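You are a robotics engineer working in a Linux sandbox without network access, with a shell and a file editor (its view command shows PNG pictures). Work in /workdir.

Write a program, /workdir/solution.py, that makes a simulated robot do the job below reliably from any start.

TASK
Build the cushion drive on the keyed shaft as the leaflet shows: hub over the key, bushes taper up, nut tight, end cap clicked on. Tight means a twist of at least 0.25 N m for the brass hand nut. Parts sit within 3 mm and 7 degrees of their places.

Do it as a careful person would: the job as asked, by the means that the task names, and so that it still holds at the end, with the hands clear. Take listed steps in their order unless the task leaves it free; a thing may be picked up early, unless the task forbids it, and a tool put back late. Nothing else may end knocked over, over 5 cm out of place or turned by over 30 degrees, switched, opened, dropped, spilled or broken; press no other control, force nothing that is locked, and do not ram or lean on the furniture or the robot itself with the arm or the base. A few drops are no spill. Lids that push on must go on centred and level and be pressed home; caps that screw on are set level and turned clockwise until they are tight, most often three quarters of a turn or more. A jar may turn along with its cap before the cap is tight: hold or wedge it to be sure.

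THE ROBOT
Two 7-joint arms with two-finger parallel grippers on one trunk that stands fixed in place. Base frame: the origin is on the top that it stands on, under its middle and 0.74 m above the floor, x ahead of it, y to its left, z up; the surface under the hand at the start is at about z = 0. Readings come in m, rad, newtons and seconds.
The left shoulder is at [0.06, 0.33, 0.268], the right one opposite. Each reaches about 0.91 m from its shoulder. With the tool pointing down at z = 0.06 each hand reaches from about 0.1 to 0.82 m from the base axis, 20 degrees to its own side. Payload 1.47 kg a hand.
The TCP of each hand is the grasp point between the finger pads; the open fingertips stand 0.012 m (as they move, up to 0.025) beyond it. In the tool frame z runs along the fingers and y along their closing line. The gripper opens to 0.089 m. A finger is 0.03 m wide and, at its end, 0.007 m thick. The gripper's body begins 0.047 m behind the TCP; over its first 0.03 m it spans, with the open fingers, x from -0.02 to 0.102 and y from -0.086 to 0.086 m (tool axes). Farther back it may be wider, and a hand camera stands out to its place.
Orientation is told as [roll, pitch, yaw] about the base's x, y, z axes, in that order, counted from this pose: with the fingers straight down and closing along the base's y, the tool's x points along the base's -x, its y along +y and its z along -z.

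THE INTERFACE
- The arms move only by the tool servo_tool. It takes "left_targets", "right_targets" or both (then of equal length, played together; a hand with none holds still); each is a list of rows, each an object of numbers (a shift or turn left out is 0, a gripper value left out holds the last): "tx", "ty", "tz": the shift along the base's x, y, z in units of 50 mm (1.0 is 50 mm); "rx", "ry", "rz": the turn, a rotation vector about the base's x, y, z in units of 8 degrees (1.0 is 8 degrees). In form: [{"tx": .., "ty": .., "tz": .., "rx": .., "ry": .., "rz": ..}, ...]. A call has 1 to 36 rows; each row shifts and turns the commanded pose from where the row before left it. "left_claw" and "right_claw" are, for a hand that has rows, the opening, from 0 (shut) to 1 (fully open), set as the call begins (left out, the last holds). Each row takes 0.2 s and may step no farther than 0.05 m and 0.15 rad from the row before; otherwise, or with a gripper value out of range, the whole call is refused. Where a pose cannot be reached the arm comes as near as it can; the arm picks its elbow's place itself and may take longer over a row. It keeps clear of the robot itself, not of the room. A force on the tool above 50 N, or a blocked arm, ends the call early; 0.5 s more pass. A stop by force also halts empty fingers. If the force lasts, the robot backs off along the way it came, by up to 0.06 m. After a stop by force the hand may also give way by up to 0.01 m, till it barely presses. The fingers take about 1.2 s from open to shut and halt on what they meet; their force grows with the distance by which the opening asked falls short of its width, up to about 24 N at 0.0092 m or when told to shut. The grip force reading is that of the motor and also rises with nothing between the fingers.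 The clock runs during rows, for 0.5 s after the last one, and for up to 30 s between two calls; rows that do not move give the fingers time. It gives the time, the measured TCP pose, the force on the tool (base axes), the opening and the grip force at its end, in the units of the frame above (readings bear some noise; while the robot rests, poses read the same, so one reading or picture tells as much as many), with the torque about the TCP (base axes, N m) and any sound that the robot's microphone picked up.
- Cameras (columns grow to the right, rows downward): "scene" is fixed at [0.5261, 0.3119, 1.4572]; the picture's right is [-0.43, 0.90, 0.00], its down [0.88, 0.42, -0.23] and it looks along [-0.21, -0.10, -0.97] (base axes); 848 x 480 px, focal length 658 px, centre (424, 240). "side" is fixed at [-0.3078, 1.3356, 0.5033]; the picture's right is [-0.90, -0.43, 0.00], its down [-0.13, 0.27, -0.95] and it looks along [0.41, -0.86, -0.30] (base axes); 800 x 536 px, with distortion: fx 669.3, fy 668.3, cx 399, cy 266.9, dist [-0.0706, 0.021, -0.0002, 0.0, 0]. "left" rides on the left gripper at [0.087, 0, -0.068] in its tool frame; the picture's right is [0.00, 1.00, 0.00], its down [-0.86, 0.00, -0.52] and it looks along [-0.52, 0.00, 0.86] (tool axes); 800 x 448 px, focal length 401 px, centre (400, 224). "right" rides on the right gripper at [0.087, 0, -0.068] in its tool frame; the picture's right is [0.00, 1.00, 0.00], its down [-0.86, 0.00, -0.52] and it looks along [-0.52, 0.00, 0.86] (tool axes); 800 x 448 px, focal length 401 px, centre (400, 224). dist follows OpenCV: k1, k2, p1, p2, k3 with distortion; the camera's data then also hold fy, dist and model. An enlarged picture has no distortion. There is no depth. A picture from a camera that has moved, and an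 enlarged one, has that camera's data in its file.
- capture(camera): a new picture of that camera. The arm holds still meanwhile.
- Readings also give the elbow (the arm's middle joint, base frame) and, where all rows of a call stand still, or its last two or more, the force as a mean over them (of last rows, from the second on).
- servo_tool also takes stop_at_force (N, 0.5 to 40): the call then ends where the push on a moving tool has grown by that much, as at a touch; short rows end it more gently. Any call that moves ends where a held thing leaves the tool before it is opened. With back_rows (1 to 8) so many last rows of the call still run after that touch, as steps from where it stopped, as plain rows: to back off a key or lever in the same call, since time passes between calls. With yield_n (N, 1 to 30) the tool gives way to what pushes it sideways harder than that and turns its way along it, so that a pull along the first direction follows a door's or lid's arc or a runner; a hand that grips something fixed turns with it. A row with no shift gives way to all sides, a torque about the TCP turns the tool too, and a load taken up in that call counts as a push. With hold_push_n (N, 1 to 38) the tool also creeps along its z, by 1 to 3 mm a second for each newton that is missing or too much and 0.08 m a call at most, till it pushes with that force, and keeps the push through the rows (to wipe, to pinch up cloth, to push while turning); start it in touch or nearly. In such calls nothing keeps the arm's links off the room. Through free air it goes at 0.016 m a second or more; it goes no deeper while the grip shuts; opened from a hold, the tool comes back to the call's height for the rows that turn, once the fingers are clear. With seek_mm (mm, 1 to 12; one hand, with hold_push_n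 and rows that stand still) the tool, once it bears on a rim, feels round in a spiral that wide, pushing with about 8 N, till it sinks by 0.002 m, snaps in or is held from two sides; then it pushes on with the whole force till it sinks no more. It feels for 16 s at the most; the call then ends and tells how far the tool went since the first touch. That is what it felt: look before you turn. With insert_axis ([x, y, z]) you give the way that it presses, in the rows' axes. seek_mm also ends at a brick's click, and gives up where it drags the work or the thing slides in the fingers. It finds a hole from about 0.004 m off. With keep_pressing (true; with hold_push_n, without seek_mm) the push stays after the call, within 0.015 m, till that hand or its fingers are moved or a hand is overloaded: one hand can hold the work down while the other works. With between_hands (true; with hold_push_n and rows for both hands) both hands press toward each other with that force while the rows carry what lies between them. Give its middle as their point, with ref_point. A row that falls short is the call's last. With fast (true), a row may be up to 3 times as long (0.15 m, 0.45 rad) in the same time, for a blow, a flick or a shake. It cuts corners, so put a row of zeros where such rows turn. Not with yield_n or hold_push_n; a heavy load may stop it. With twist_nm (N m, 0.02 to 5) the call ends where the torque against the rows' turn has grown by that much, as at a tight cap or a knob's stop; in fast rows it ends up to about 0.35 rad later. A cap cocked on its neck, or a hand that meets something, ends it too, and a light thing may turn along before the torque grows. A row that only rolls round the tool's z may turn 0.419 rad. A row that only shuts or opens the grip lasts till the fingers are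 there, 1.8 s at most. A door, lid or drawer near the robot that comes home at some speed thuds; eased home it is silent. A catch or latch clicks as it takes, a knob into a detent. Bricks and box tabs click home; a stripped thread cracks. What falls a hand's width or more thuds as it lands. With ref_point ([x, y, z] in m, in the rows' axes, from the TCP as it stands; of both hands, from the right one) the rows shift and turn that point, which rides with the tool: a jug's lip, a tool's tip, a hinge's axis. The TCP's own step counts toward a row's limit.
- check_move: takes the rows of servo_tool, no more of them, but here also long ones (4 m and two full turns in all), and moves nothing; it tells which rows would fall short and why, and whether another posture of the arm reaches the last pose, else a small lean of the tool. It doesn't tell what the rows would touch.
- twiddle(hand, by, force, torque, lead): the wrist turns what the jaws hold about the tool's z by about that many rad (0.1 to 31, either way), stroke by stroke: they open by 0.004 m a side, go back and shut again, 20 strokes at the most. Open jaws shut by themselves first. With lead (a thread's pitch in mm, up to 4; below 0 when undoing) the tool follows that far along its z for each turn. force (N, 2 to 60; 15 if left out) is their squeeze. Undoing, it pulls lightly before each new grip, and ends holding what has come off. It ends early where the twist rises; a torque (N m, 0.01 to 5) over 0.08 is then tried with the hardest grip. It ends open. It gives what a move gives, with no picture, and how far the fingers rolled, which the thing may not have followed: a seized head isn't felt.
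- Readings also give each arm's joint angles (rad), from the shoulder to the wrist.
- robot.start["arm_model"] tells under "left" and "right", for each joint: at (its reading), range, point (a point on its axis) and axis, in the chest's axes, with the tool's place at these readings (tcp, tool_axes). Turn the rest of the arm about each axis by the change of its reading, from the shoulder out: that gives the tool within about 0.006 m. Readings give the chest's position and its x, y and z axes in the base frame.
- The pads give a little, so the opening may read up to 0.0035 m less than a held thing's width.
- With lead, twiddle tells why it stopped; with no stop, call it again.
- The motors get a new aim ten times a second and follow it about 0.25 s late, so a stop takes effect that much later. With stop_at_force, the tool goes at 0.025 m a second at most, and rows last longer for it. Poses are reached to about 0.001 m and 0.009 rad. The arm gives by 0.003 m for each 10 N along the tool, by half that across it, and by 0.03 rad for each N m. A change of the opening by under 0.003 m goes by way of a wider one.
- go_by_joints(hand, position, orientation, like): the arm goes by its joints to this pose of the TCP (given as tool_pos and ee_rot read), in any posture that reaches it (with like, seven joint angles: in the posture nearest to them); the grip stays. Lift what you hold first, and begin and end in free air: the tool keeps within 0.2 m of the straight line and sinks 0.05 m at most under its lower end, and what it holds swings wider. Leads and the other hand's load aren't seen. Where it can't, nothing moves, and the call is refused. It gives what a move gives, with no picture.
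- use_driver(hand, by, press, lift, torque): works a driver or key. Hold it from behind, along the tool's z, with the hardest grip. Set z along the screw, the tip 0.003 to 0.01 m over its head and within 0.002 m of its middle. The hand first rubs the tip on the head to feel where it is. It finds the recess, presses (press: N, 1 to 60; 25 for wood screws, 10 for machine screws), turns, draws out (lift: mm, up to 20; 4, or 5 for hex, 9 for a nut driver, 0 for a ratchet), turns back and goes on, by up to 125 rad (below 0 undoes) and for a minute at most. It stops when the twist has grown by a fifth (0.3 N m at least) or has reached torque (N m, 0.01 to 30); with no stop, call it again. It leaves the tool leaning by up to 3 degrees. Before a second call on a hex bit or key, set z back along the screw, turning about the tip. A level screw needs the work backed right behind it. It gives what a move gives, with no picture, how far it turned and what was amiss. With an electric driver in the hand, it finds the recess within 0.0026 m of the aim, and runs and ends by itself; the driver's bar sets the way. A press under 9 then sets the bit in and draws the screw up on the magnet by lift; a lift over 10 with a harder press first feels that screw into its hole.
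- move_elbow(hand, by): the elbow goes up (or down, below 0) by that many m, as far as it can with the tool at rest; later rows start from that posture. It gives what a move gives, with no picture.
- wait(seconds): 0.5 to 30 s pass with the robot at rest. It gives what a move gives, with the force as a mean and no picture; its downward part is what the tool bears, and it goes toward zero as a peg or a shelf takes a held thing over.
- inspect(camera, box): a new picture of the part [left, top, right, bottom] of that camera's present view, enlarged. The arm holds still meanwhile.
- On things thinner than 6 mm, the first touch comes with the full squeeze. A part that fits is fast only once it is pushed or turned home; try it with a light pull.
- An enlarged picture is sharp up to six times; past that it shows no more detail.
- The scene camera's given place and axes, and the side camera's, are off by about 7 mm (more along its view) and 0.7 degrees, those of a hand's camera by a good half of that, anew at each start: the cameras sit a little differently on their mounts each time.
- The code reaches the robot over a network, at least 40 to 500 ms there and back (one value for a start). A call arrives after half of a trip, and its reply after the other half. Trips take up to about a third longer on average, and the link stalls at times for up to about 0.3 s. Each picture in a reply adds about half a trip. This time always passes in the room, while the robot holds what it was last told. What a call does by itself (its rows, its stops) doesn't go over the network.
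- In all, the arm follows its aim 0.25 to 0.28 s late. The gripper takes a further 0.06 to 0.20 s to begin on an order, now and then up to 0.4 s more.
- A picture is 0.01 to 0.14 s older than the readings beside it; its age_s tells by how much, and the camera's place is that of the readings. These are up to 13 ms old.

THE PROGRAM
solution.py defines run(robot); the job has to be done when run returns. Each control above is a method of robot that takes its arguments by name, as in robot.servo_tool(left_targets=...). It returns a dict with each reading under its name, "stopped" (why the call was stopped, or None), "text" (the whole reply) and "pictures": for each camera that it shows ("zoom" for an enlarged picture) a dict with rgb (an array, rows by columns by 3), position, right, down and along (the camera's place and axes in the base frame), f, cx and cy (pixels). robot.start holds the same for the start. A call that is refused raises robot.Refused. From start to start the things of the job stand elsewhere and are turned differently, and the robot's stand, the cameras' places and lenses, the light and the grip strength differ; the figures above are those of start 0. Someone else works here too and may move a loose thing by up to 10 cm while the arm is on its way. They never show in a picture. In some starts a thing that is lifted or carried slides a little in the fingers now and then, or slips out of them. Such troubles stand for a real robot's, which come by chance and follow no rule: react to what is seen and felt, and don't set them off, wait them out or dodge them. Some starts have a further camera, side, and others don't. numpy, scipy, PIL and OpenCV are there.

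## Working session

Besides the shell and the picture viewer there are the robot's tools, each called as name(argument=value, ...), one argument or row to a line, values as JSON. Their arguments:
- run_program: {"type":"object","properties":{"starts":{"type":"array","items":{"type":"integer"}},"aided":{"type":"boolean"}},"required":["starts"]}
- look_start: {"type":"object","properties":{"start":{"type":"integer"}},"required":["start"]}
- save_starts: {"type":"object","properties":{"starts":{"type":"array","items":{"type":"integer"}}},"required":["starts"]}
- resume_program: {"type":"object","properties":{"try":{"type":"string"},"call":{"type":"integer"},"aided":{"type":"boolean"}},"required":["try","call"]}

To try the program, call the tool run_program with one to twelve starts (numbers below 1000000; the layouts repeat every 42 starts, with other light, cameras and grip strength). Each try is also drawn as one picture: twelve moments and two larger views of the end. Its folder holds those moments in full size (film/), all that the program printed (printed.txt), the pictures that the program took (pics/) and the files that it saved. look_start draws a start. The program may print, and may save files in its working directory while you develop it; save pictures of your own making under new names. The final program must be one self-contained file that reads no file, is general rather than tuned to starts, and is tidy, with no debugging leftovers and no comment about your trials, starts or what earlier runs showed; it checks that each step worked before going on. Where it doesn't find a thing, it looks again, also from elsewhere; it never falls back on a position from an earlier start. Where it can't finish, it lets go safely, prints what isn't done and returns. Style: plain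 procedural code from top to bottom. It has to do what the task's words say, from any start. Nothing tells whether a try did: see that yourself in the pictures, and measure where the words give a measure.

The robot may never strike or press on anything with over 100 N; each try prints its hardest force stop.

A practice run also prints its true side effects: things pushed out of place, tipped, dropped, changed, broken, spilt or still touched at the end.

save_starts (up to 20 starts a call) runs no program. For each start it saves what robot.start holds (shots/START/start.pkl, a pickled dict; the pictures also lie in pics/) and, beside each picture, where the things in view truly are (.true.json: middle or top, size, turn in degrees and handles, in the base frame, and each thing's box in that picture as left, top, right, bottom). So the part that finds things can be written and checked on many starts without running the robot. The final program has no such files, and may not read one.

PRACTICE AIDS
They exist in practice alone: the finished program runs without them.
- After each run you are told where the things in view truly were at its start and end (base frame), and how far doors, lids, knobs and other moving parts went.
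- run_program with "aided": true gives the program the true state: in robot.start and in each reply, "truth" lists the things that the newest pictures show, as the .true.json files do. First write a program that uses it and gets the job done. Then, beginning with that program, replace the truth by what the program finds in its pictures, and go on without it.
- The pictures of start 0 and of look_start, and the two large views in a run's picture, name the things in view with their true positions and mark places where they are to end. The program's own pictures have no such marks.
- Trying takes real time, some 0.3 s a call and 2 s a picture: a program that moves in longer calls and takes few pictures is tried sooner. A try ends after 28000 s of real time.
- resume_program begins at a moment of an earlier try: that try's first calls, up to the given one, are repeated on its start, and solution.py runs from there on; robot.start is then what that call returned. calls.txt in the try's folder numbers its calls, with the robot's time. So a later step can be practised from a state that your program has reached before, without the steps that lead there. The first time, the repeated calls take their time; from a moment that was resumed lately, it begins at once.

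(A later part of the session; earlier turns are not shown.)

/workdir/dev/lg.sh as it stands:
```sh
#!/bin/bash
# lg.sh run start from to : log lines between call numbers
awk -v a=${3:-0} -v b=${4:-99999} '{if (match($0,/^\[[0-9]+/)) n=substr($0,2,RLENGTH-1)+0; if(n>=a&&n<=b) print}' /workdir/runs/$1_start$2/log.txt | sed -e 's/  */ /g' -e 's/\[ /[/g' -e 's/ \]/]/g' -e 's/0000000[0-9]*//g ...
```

```bash
cd /workdir/dev; W=215 ./lg.sh 033 181 88 118 | grep -v "look \|CHECKP\|measure_seat\|stopped in row 1 (left hand): the force"
```

```text
[88 161] move left [0.246 0.093 0.197] ok err [0.6 0. -0.5] [8. 3. 6.] F [-0.4 0.5 -6.] w 0.0342 {'speed': 0.15} 
[90 162] <measure_held 0.5s> True shift(tool) [0.17 -0.24 -0.] turn [0. 0. -0.1] hub [249.9 100.6 141.8] tilt 0.4 hd -71 yaw -179.5 m 0.42 None
[91 163] move left [0.246 0.093 0.189] ok err [-0.5 -0.1 0.1] [7. 2. 8.] F [0.5 0.1 -5.8] w 0.0342 {'speed': 0.05} 
[92 165] move left [0.246 0.093 0.155] ok err [-0. -1.1 0.] [7. 2. 10.] F [-0.1 -0.1 -5.7] w 0.0342 {'saf': 7} 
[93 166] move left [0.246 0.094 0.155] ok err [0.1 -0.6 0.6] [5. 3. 8.] F [-0.2 0.1 -6.5] w 0.0342 {'saf': 7} 
[94 167] move left [0.246 0.094 0.154] ok err [-0.1 -1. 0.7] [6. 1. 8.] F [0.5 -1.3 -5.4] w 0.0342 {'saf': 7} 
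[95 171] servo_tool stopped: stopped in row 2 (left hand): the force on the tool changed by as much as was asked []
[95 171] move left [0.246 0.094 0.079] SHORT err [0.2 -0.9 9.8] [7. 2. 8.] F [0.3 -0.7 -6.1] w 0.0342 {'saf': 8} 
[96 188] servo_tool stopped: [('the left tool went since the first touch', [0.0003, 0.0003, -0.0011])]
[96 188] move left [0.246 0.093 0.09] SHORT err [0.2 -0. -2.8] [6. 0. 48.] F [7.6 0.9 -0.8] w 0.0342 {'hold_push_n': 10, 'seek_mm': 2, 'insert_axis': [0, 0, -1]} 
[97 194] servo_tool stopped: stopped in row 1 (left hand): it sank and bears again, or is held from two sides [('the left tool went since the first touch', [0.0004, 0.0002, -0.0001])]
[97 194] move left [0.245 0.092 0.088] SHORT err [1.6 0.3 -0.5] [-9. 9. 8.] F [-0.8 -1.7 -4.] w 0.0335 {'hold_push_n': 10, 'seek_mm': 4, 'insert_axis': [0, 0, -1]} 
[97 194] <insert 0.0s> False off seat [-0.3 -0.3 4.8]
[98 196] move left [0.246 0.093 0.197] ok err [0.8 0.2 -1.] [1. -0. -0.] F [0. 0. -6.2] w 0.0335 {'speed': 0.05} 
[98 196] <plan_put 0.1s> lean 20 seat [0.2499 0.1004 0.0277]
[99 199] move left [0.246 0.093 0.197] ok err [-0.5 -0.5 -1.8] [4. -3. 2.] F [0.9 0.5 -6.8] w 0.0335 {'speed': 0.15} 
[101 200] <measure_held 0.8s> False shift(tool) [2.5 -0.27 3.78] turn [0.1 1.1 -0.4] hub [249.2 98.6 136.2] tilt 0.9 hd 79 yaw -179.5 m 0.22 None
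[101 200] <plan_put 0.1s> lean 21 seat [0.2499 0.1004 0.0277]
[102 203] move left [0.246 0.094 0.201] ok err [-0.1 -0. -1.9] [-1. -5. 0.] F [-0.5 0.6 -5.9] w 0.0335 {'speed': 0.15} 
[104 204] <measure_held 0.5s> True shift(tool) [-0.06 0.13 -0.] turn [0. 0. 0.4] hub [249.9 100.5 140.4] tilt 0.2 hd -175 yaw 179.7 m 0.32 None
[105 206] move left [0.246 0.094 0.193] ok err [0.3 0.1 -2.1] [4. -5. 2.] F [-0.8 0.2 -7.4] w 0.0335 {'speed': 0.05} 
[106 208] move left [0.246 0.094 0.159] ok err [0.7 0.5 -2.3] [4. -5. 1.] F [-0.5 0.5 -6.4] w 0.0335 {'saf': 7} 
[107 209] move left [0.245 0.093 0.161] ok err [0.8 0.2 -1.9] [4. -5. 1.] F [-0.4 -0.2 -6.6] w 0.0335 {'saf': 7} 
[108 211] servo_tool stopped: stopped in row 2 (left hand): the force on the tool changed by as much as was asked []
[108 211] move left [0.245 0.093 0.086] SHORT err [1.2 0.1 37.] [-1. -5. 5.] F [0.1 -1.4 -7.2] w 0.0335 {'saf': 8} 
[109 228] servo_tool stopped: stopped in row 1 (left hand): it sank and bears again, or is held from two sides [('the left tool went since the first touch', [-0.0011, -0.0024, -0.0366])]
[109 228] move left [0.246 0.093 0.124] SHORT err [-0.7 -2.6 -38.7] [95. -37. 17.] F [0.9 -2.3 -7.6] w 0.0335 {'hold_push_n': 10, 'seek_mm': 2, 'insert_axis': [0, 0, -1]} 
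[109 228] <insert 0.0s> True off seat [1.6 2.3 0.3]
[110 229] move left [0.245 0.09 0.086] ok err [0.2 -0.2 -1.6] [0. 0. 0.] F [-0.3 0.2 0.1] w 0.0534 {'width': np.float64(0.054)} 
[111 230] move left [0.245 0.09 0.161] ok err [-0.2 2.1 -2.6] [-2. 1. -2.] F [-0.4 0. 0.3] w 0.0534 {'speed': 0.1} 
[113 232] <check_seated 0.2s> True hub [250.1 99.8 27.7] tilt 0.0 hd -49 yaw 176.9 m 0.46 None
[113 232] <choose_plan 1.8s> pin left cost 1.43 open 0.026 lean 20 pick [0.0996 0.496 0.0436] to drive
[114 235] move left [0.245 0.092 0.21] ok err [-1.3 1.7 -1.1] [-2. -1. -1.] F [-0.1 0.6 0.1] w 0.0534 
[115 240] gbj left [0.116 0.514 0.21] ok err [0. -0.2 0.2] [-1. -4. 4.] F [-0.4 -0.6 -1.1] w 0.0534 
[116 241] move left [0.116 0.514 0.109] ok err [0.8 0. -1.4] [-5. 8. -3.] F [-0.1 0.9 -0.1] w 0.0255 {'width': 0.026} 
[118 242] <inspect_part 0.2s> True pin [94. 489.4 0.] tilt 0.0 hd -106 yaw 0.0 m 0.64 moved [0.2 -0.2 0.] None
```

run_program(
  starts=[185,186,191,206,177,178,182],
)

```text
start 185: the program ran to its end; ended at 987 s after 569 calls; force stops 0; side effects: none; picture: runs/034_start185/film.png
truly, at the start (base frame, m): small steel hub middle [0.162, 0.155, 0.023], turned -66.0 degrees; drive pin middle [0.221, 0.283, 0.018], turned -162.0 degrees; red rubber bush middle [0.307, 0.154, 0.011], turned -164.0 degrees; drive pin middle [0.488, 0.329, 0.018], turned 158.0 degrees; red rubber bush middle [0.318, 0.24, 0.011], turned -117.0 degrees; drive pin middle [0.473, 0.227, 0.018], turned -177.0 degrees; red rubber bush middle [0.172, 0.059, 0.011], turned -89.0 degrees; drive pin middle [0.226, -0.05, 0.018], turned -173.0 degrees; red rubber bush middle [0.189, -0.01, 0.011], turned -98.0 degrees; drive pin middle [0.552, 0.384,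 0.018], turned 131.0 degrees; red rubber bush middle [0.409, 0.091, 0.011], turned -63.0 degrees; drive pin middle [0.414, 0.03, 0.018], turned 4.0 degrees; red rubber bush middle [0.413, -0.105, 0.011], turned -168.0 degrees; bronze bearing sleeve middle [0.392, 0.455, 0.019], turned -4.0 degrees; blue pulley middle [0.287, -0.155, 0.016], turned -78.0 degrees; thick steel washer middle [0.308, -0.301, 0.004], turned 176.0 degrees
truly, at the end (base frame, m): small steel hub middle [0.3, 0.05, 0.051], turned -90.0 degrees; drive pin middle [0.337, 0.071, 0.046], turned -177.0 degrees; red rubber bush middle [0.264, 0.029, 0.051], turned 171.0 degrees; drive pin middle [0.336, 0.029, 0.046], turned 113.0 degrees; red rubber bush middle [0.3, 0.092, 0.051], turned -143.0 degrees; drive pin middle [0.3, 0.092, 0.046], turned 151.0 degrees; red rubber bush middle [0.337, 0.071, 0.051], turned -65.0 degrees; drive pin middle [0.264, 0.029, 0.046], turned 178.0 degrees; red rubber bush middle [0.336, 0.029, 0.051], turned -78.0 degrees; drive pin middle [0.264, 0.071, 0.046], turned 66.0 degrees; red rubber bush middle [0.3, 0.008, 0.051], turned -96.0 degrees; drive pin middle [0.3, 0.008, 0.046], turned -14.0 degrees; red rubber bush middle [0.264, 0.071, 0.051], turned -171.0 degrees; bronze bearing sleeve middle [0.3, 0.05, 0.055], turned -70.0 degrees; blue pulley middle [0.3, 0.051, 0.057], turned -90.0 degrees; thick steel washer middle [0.3, 0.05, 0.079], turned -130.0 degrees
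The nut is tight: 0.34 N m.
The drive is built.
snapped True 987 s, real 1186

start 186: the program ran to its end; ended at 1064 s after 570 calls; force stops 0; side effects: none; picture: runs/034_start186/film.png
truly, at the start (base frame, m): small steel hub middle [0.128, 0.198, 0.023], turned -175.0 degrees; drive pin middle [0.479, 0.192, 0.018], turned -52.0 degrees; red rubber bush middle [0.406, -0.157, 0.011], turned 115.0 degrees; drive pin middle [0.494, 0.121, 0.018], turned -167.0 degrees; red rubber bush middle [0.322, -0.1, 0.011], turned -23.0 degrees; drive pin middle [0.225, 0.048, 0.018], turned -151.0 degrees; red rubber bush middle [0.456, -0.113, 0.011], turned 68.0 degrees; drive pin middle [0.223, 0.418, 0.018], turned 21.0 degrees; red rubber bush middle [0.218, 0.189, 0.011], turned 2.0 degrees; drive pin middle [0.271, 0.223, 0.018], turned -106.0 degrees; red rubber bush middle [0.452, 0.079, 0.011], turned -75.0 degrees; drive pin middle [0.322, 0.185, 0.018], turned -12.0 degrees; red rubber bush middle [0.311, -0.158, 0.011], turned -28.0 degrees; bronze bearing sleeve middle [0.199, 0.504, 0.019], turned -155.0 degrees; blue pulley middle [0.178, -0.083, 0.016], turned 117.0 degrees; thick steel washer middle [0.454, -0.008, 0.004], turned -95.0 degrees
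truly, at the end (base frame, m): small steel hub middle [0.3, 0.05, 0.051], turned -89.0 degrees; drive pin middle [0.301, 0.008, 0.046], turned -91.0 degrees; red rubber bush middle [0.3, 0.092, 0.051], turned 149.0 degrees; drive pin middle [0.264, 0.071, 0.046], turned 163.0 degrees; red rubber bush middle [0.264, 0.07, 0.051], turned -5.0 degrees; drive pin middle [0.264, 0.029, 0.046], turned -148.0 degrees; red rubber bush middle [0.337, 0.029, 0.051], turned 83.0 degrees; drive pin middle [0.337, 0.029, 0.046], turned -53.0 degrees; red rubber bush middle [0.301, 0.008, 0.051], turned -16.0 degrees; drive pin middle [0.3, 0.092, 0.046], turned -122.0 degrees; red rubber bush middle [0.337, 0.071, 0.051], turned -74.0 degrees; drive pin middle [0.337, 0.072, 0.046], turned -27.0 degrees; red rubber bush middle [0.265, 0.028, 0.051], turned -2.0 degrees; bronze bearing sleeve middle [0.3, 0.05, 0.055], turned 108.0 degrees; blue pulley middle [0.3, 0.049, 0.057], turned 151.0 degrees; thick steel washer middle [0.3, 0.05, 0.078], turned -105.0 degrees
The nut is tight: 0.43 N m.
The drive is built.
snapped True 1064 s, real 1264

start 191: the program ran to its end; ended at 1147 s after 564 calls; force stops 0; side effects: none; picture: runs/034_start191/film.png
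truly, at the start (base frame, m): small steel hub middle [0.137, 0.047, 0.023], turned 29.0 degrees; drive pin middle [0.425, 0.338, 0.018], turned 85.0 degrees; red rubber bush middle [0.442, 0.171, 0.011], turned 26.0 degrees; drive pin middle [0.503, 0.192, 0.018], turned -107.0 degrees; red rubber bush middle [0.169, -0.132, 0.011], turned -64.0 degrees; drive pin middle [0.306, 0.365, 0.018], turned 127.0 degrees; red rubber bush middle [0.529, -0.344, 0.011], turned 43.0 degrees; drive pin middle [0.32, 0.091, 0.018], turned 0.0 degrees; red rubber bush middle [0.458, -0.093, 0.011], turned -72.0 degrees; drive pin middle [0.404, -0.091, 0.018], turned 44.0 degrees; red rubber bush middle [0.468, -0.024, 0.011], turned -167.0 degrees; drive pin middle [0.48, -0.229, 0.018], turned 132.0 degrees; red rubber bush middle [0.445, -0.159, 0.011], turned -10.0 degrees; bronze bearing sleeve middle [0.298, 0.286, 0.019], turned 0.0 degrees; blue pulley middle [0.342, -0.197, 0.016], turned -98.0 degrees; thick steel washer middle [0.369, -0.322, 0.004], turned 178.0 degrees
truly, at the end (base frame, m): small steel hub middle [0.3, -0.05, 0.051], turned -89.0 degrees; drive pin middle [0.264, -0.072, 0.046], turned 30.0 degrees; red rubber bush middle [0.336, -0.028, 0.051], turned 17.0 degrees; drive pin middle [0.299, -0.008, 0.046], turned -139.0 degrees; red rubber bush middle [0.263, -0.029, 0.051], turned -49.0 degrees; drive pin middle [0.336, -0.028, 0.046], turned 59.0 degrees; red rubber bush middle [0.299, -0.008, 0.051], turned 102.0 degrees; drive pin middle [0.263, -0.03, 0.046], turned -5.0 degrees; red rubber bush middle [0.301, -0.092, 0.051], turned -58.0 degrees; drive pin middle [0.301, -0.092, 0.046], turned 58.0 degrees; red rubber bush middle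 [0.264, -0.072, 0.051], turned 173.0 degrees; drive pin middle [0.337, -0.07, 0.046], turned 166.0 degrees; red rubber bush middle [0.336, -0.071, 0.051], turned 13.0 degrees; bronze bearing sleeve middle [0.3, -0.05, 0.055], turned -50.0 degrees; blue pulley middle [0.3, -0.05, 0.057], turned -90.0 degrees; thick steel washer middle [0.3, -0.05, 0.078], turned -139.0 degrees
The nut is tight: 0.39 N m.
The drive is built.
snapped True 1146 s, real 1337

start 206: the program ran to its end; ended at 2090 s after 1234 calls; force stops 0; side effects: none; picture: runs/034_start206/film.png
truly, at the start (base frame, m): small steel hub middle [0.224, 0.201, 0.023], turned 151.0 degrees; drive pin middle [0.42, 0.064, 0.008], turned -172.0 degrees; red rubber bush middle [0.439, 0.235, 0.011], turned -78.0 degrees; drive pin middle [0.172, 0.314, 0.018], turned 29.0 degrees; red rubber bush middle [0.371, -0.099, 0.011], turned 158.0 degrees; drive pin middle [0.379, 0.434, 0.018], turned 59.0 degrees; red rubber bush middle [0.369, -0.279, 0.011], turned 130.0 degrees; drive pin middle [0.505, 0.294, 0.018], turned -178.0 degrees; red rubber bush middle [0.346, -0.215, 0.011], turned 114.0 degrees; drive pin middle [0.365, 0.308, 0.018], turned 0.0 degrees; red rubber bush middle [0.437, -0.055, 0.011], turned 130.0 degrees; drive pin middle [0.201, 0.073, 0.018], turned 40.0 degrees; red rubber bush middle [0.417, -0.106, 0.011], turned 157.0 degrees; bronze bearing sleeve middle [0.271, 0.337, 0.019], turned -11.0 degrees; blue pulley middle [0.161, -0.082, 0.016], turned -35.0 degrees; thick steel washer middle [0.182, -0.351, 0.004], turned -50.0 degrees
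truly, at the end (base frame, m): small steel hub middle [0.3, 0.05, 0.051], turned -92.0 degrees; drive pin middle [0.263, 0.031, 0.046], turned -81.0 degrees; red rubber bush middle [0.439, 0.235, 0.011], turned -78.0 degrees; drive pin middle [0.338, 0.07, 0.046], turned 35.0 degrees; red rubber bush middle [0.338, 0.07, 0.051], turned 167.0 degrees; drive pin middle [0.265, 0.072, 0.046], turned -5.0 degrees; red rubber bush middle [0.302, 0.092, 0.051], turned 178.0 degrees; drive pin middle [0.299, 0.008, 0.046], turned 142.0 degrees; red rubber bush middle [0.335, 0.028, 0.051], turned 135.0 degrees; drive pin middle [0.336, 0.028, 0.046], turned -35.0 degrees; red rubber bush middle [0.265, 0.073, 0.051], turned 124.0 degrees; drive pin middle [0.302, 0.092, 0.046], turned 54.0 degrees; red rubber bush middle [0.299, 0.009, 0.051], turned 155.0 degrees; bronze bearing sleeve middle [0.271, 0.337, 0.019], turned -11.0 degrees; blue pulley middle [0.161, -0.082, 0.016], turned -35.0 degrees; thick steel washer middle [0.182, -0.351, 0.004], turned -50.0 degrees
Not done: bush, sleeve, pulley, washer, spacer, nut, cap; a bush could not be fitted.
snapped False 2090 s, real 2586

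start 177: the program ran to its end; ended at 1114 s after 672 calls; force stops 0; side effects: none; picture: runs/034_start177/film.png
truly, at the start (base frame, m): small steel hub middle [0.314, 0.28, 0.023], turned 41.0 degrees; drive pin middle [0.497, 0.406, 0.018], turned 112.0 degrees; red rubber bush middle [0.359, -0.258, 0.011], turned 31.0 degrees; drive pin middle [0.317, 0.442, 0.018], turned -172.0 degrees; red rubber bush middle [0.216, 0.015, 0.011], turned -147.0 degrees; drive pin middle [0.498, 0.149, 0.018], turned 119.0 degrees; red rubber bush middle [0.417, 0.038, 0.011], turned -97.0 degrees; drive pin middle [0.17, 0.391, 0.018], turned -86.0 degrees; red rubber bush middle [0.36, -0.196, 0.011], turned -105.0 degrees; drive pin middle [0.335, 0.118, 0.018], turned -102.0 degrees; red rubber bush middle [0.509, -0.057, 0.011], turned -46.0 degrees; drive pin middle [0.103, -0.012, 0.018], turned -11.0 degrees; red rubber bush middle [0.472, -0.245, 0.011], turned 64.0 degrees; bronze bearing sleeve middle [0.49, 0.229, 0.019], turned -49.0 degrees; blue pulley middle [0.217, -0.143, 0.016], turned -142.0 degrees; thick steel washer middle [0.292, -0.356, 0.004], turned 74.0 degrees
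truly, at the end (base frame, m): small steel hub middle [0.3, 0.0, 0.051], turned -89.0 degrees; drive pin middle [0.263, 0.02, 0.046], turned 41.0 degrees; red rubber bush middle [0.3, -0.042, 0.051], turned 60.0 degrees; drive pin middle [0.264, -0.022, 0.046], turned 105.0 degrees; red rubber bush middle [0.263, 0.02, 0.051], turned -145.0 degrees; drive pin middle [0.299, 0.042, 0.046], turned -121.0 degrees; red rubber bush middle [0.335, 0.022, 0.051], turned -165.0 degrees; drive pin middle [0.335, 0.022, 0.046], turned -128.0 degrees; red rubber bush middle [0.299, 0.042, 0.051], turned -66.0 degrees; drive pin middle [0.301, -0.042, 0.046], turned -122.0 degrees; red rubber bush middle [0.264, -0.022, 0.051], turned -61.0 degrees; drive pin middle [0.337, -0.02, 0.046], turned 14.0 degrees; red rubber bush middle [0.336, -0.021, 0.051], turned 95.0 degrees; bronze bearing sleeve middle [0.299, 0.0, 0.055], turned -96.0 degrees; blue pulley middle [0.299, 0.0, 0.057], turned -150.0 degrees; thick steel washer middle [0.3, 0.0, 0.078], turned 141.0 degrees
The nut is tight: 0.43 N m.
The drive is built.
snapped True 1114 s, real 1296

start 178: the program ran to its end; ended at 1295 s after 608 calls; force stops 0; side effects: pressed on wally- with the arm or base; picture: runs/034_start178/film.png
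truly, at the start (base frame, m): small steel hub middle [0.14, 0.056, 0.023], turned 8.0 degrees; red rubber bush middle [0.599, -0.192, 0.011], turned 109.0 degrees; drive pin middle [0.421, -0.282, 0.018], turned 93.0 degrees; red rubber bush middle [0.186, -0.15, 0.011], turned -1.0 degrees; drive pin middle [0.006, 0.092, 0.018], turned -7.0 degrees; red rubber bush middle [0.677, -0.277, 0.011], turned -155.0 degrees; drive pin middle [0.477, -0.195, 0.018], turned 88.0 degrees; red rubber bush middle [0.46, -0.144, 0.011], turned 90.0 degrees; drive pin middle [0.192, -0.088, 0.018], turned 158.0 degrees; red rubber bush middle [0.508, -0.357, 0.011], turned -13.0 degrees; drive pin middle [0.531, -0.133, 0.018], turned -136.0 degrees; red rubber bush middle [0.615, -0.32, 0.011], turned -61.0 degrees; bronze bearing sleeve middle [-0.037, 0.16, 0.019], turned 164.0 degrees; blue pulley middle [0.255, -0.374, 0.016], turned -151.0 degrees; thick steel washer middle [0.588, -0.484, 0.004], turned 122.0 degrees; black spacer middle [0.466, -0.515, 0.008], turned -151.0 degrees
truly, at the end (base frame, m): small steel hub middle [0.319, -0.177, 0.051], turned -45.0 degrees; drive pin middle [0.289, -0.147, 0.046], turned 129.0 degrees; red rubber bush middle [0.308, -0.217, 0.051], turned 109.0 degrees; drive pin middle [0.33, -0.136, 0.046], turned 120.0 degrees; red rubber bush middle [0.33, -0.136, 0.051], turned 20.0 degrees; drive pin middle [0.278, -0.187, 0.046], turned -8.0 degrees; red rubber bush middle [0.279, -0.187, 0.051], turned -130.0 degrees; drive pin middle [0.308, -0.217, 0.046], turned 101.0 degrees; red rubber bush middle [0.36, -0.166, 0.051], turned 95.0 degrees; drive pin middle [0.359, -0.166, 0.046], turned 134.0 degrees; red rubber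 bush middle [0.348, -0.207, 0.051], turned 22.0 degrees; drive pin middle [0.348, -0.207, 0.046], turned -125.0 degrees; red rubber bush middle [0.289, -0.147, 0.051], turned -142.0 degrees; bronze bearing sleeve middle [0.319, -0.176, 0.055], turned -141.0 degrees; blue pulley middle [0.319, -0.176, 0.057], turned -105.0 degrees; thick steel washer middle [0.318, -0.177, 0.078], turned 170.0 degrees
The nut is tight: 0.33 N m.
The drive is built.
snapped True 1295 s, real 1530

start 182: the program ran to its end; ended at 1291 s after 624 calls; force stops 0; side effects: none; picture: runs/034_start182/film.png
truly, at the start (base frame, m): small steel hub middle [0.188, 0.256, 0.023], turned 73.0 degrees; drive pin middle [0.307, 0.337, 0.018], turned 108.0 degrees; red rubber bush middle [0.445, -0.021, 0.011], turned -29.0 degrees; drive pin middle [0.589, 0.276, 0.018], turned -130.0 degrees; red rubber bush middle [0.172, 0.158, 0.011], turned -33.0 degrees; drive pin middle [0.438, 0.447, 0.018], turned 99.0 degrees; red rubber bush middle [0.499, 0.106, 0.011], turned -41.0 degrees; drive pin middle [0.341, 0.247, 0.018], turned -166.0 degrees; red rubber bush middle [0.232, -0.304, 0.011], turned 176.0 degrees; drive pin middle [0.283, 0.292, 0.018], turned -153.0 degrees; red rubber bush middle [0.453, -0.109, 0.011], turned -127.0 degrees; drive pin middle [0.493, -0.02, 0.018], turned -85.0 degrees; red rubber bush middle [0.435, -0.183, 0.011], turned 58.0 degrees; bronze bearing sleeve middle [0.265, 0.41, 0.019], turned 146.0 degrees; blue pulley middle [0.175, -0.102, 0.016], turned -150.0 degrees; thick steel washer middle [0.169, -0.252, 0.004], turned -15.0 degrees
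truly, at the end (base frame, m): small steel hub middle [0.3, 0.05, 0.051], turned -92.0 degrees; drive pin middle [0.337, 0.069, 0.046], turned 69.0 degrees; red rubber bush middle [0.299, 0.008, 0.051], turned -38.0 degrees; drive pin middle [0.335, 0.027, 0.046], turned 147.0 degrees; red rubber bush middle [0.335, 0.027, 0.051], turned -23.0 degrees; drive pin middle [0.298, 0.008, 0.046], turned 76.0 degrees; red rubber bush middle [0.337, 0.069, 0.051], turned -60.0 degrees; drive pin middle [0.263, 0.03, 0.046], turned 145.0 degrees; red rubber bush middle [0.301, 0.092, 0.051], turned -131.0 degrees; drive pin middle [0.302, 0.092, 0.046], turned 170.0 degrees; red rubber bush middle [0.263, 0.03, 0.051], turned -97.0 degrees; drive pin middle [0.264, 0.072, 0.046], turned -104.0 degrees; red rubber bush middle [0.264, 0.072, 0.051], turned 86.0 degrees; bronze bearing sleeve middle [0.3, 0.05, 0.055], turned 66.0 degrees; blue pulley middle [0.3, 0.049, 0.057], turned -91.0 degrees; thick steel washer middle [0.3, 0.05, 0.078], turned 84.0 degrees
The nut is tight: 0.37 N m.
The drive is built.
snapped True 1291 s, real 1637
```

```bash
cd /workdir; cd dev; python3 odd.py 034 206 | cut -c1-200 | head -80
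```

```text
== 206 seeks {'bush': 3}
   pin [92 166] <choose_plan> pin right cost 5.57 open 0.026 lean 57 pick [0.4228 0.0399 0.028] to drive
   bush [250 397] <find_again> ['bush [370.8 -277.9 0.] t 0.0 hd -61 yaw 0.0 m 0.71', 'bush [418.5 -106.1 0.] t 0.0 hd -124 yaw -0.0 m 0.71', 'bush [372.7 -99.2 -0.] t 0.0 hd -13
   bush [270 425] <sightings_on_things> []
   bush [270 425] <find_again> ['bush [370.8 -277.9 0.] t 0.0 hd -61 yaw 0.0 m 0.71', 'bush [418.5 -106.1 0.] t 0.0 hd -124 yaw -0.0 m 0.71', 'bush [372.7 -99.2 -0.] t 0.0 hd -13
   bush [402 664] <sightings_on_things> []
   bush [402 664] <find_again> ['bush [440.3 235.2 -0.] t 0.0 hd 90 yaw -0.0 m 0.78']
   bush [422 698] <sightings_on_things> []
   bush [431 720] <find_again> ['bush [440.5 235.1 -0.] t 0.0 hd 76 yaw -0.0 m 0.78']
   bush [451 760] <sightings_on_things> []
   bush [503 848] <find_again> ['bush [440.5 235.2 0.] t 0.0 hd 8 yaw -0.0 m 0.78']
   bush [524 881] <sightings_on_things> []
   bush [576 970] <find_again> ['bush [440.3 235.2 0.] t 0.0 hd -155 yaw 0.0 m 0.77']
   bush [597 1003] <sightings_on_things> []
   bush [649 1095] <find_again> ['bush [440.5 235.3 0.] t 0.0 hd 14 yaw 0.0 m 0.77']
   bush [670 1129] <sightings_on_things> []
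   bush [722 1220] <find_again> ['bush [440.3 235.3 0.] t 0.0 hd 59 yaw -0.0 m 0.78']
   bush [743 1254] <sightings_on_things> []
   bush [795 1345] <find_again> ['bush [440.3 235.2 0.] t 0.0 hd 0 yaw 0.0 m 0.77']
   bush [816 1379] <sightings_on_things> []
   bush [868 1469] <find_again> ['bush [440.4 235.2 0.] t 0.0 hd 22 yaw 0.0 m 0.77']
   bush [889 1502] <sightings_on_things> []
   bush [941 1590] <find_again> ['bush [440.3 235.1 0.] t 0.0 hd 3 yaw 0.0 m 0.77']
   bush [962 1623] <sightings_on_things> []
   bush [1014 1711] <find_again> ['bush [440.3 235.2 0.] t 0.0 hd 57 yaw -0.0 m 0.78']
   bush [1035 1744] <sightings_on_things> []
   bush [1087 1834] <find_again> ['bush [440.4 235.3 0.] t 0.0 hd 31 yaw 0.0 m 0.77']
   bush [1108 1869] <sightings_on_things> []
   bush [1160 1958] <find_again> ['bush [440.4 235.3 0.] t 0.0 hd 143 yaw 0.0 m 0.77']
   bush [1181 1992] <sightings_on_things> []
   bush [1233 2082] <find_again> ['bush [440.3 235.1 0.] t 0.0 hd 3 yaw 0.0 m 0.77']
```

```bash
cd /workdir; grep -n "leant" runs/034_start178/log.txt | cut -c1-400; ls runs/034_start178 | head -30; wc -l dev/src/*
```

```text
159:[137 300]     servo_tool stopped: stopped in row 7 (left hand): the arm was blocked (forearm on something outside) [('the left forearm leant on something, up to 114 N', '')]
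505:[424 850]     go_by_joints stopped: stopped (left hand): the arm was blocked (forearm on something outside) [('the left forearm leant on something, up to 119 N', '')]
calls.txt
film
film.png
log.txt
pics
printed.txt
s0065.pkl
s0088.pkl
s0109.pkl
s0132.pkl
s0161.pkl
s0183.pkl
s0208.pkl
s0231.pkl
s0256.pkl
s0282.pkl
s0305.pkl
s0329.pkl
s0353.pkl
s0378.pkl
s0402.pkl
s0424.pkl
s0461.pkl
s0487.pkl
s0512.pkl
s0535.pkl
s0583.pkl
solution.py
v0002.pkl
v0004.pkl
  215 dev/src/10_shapes.py
  146 dev/src/20_vision.py
  373 dev/src/30_find.py
  325 dev/src/40_arm.py
  230 dev/src/50_plan.py
  170 dev/src/60_job.py
  449 dev/src/70_handle.py
 1908 total
```

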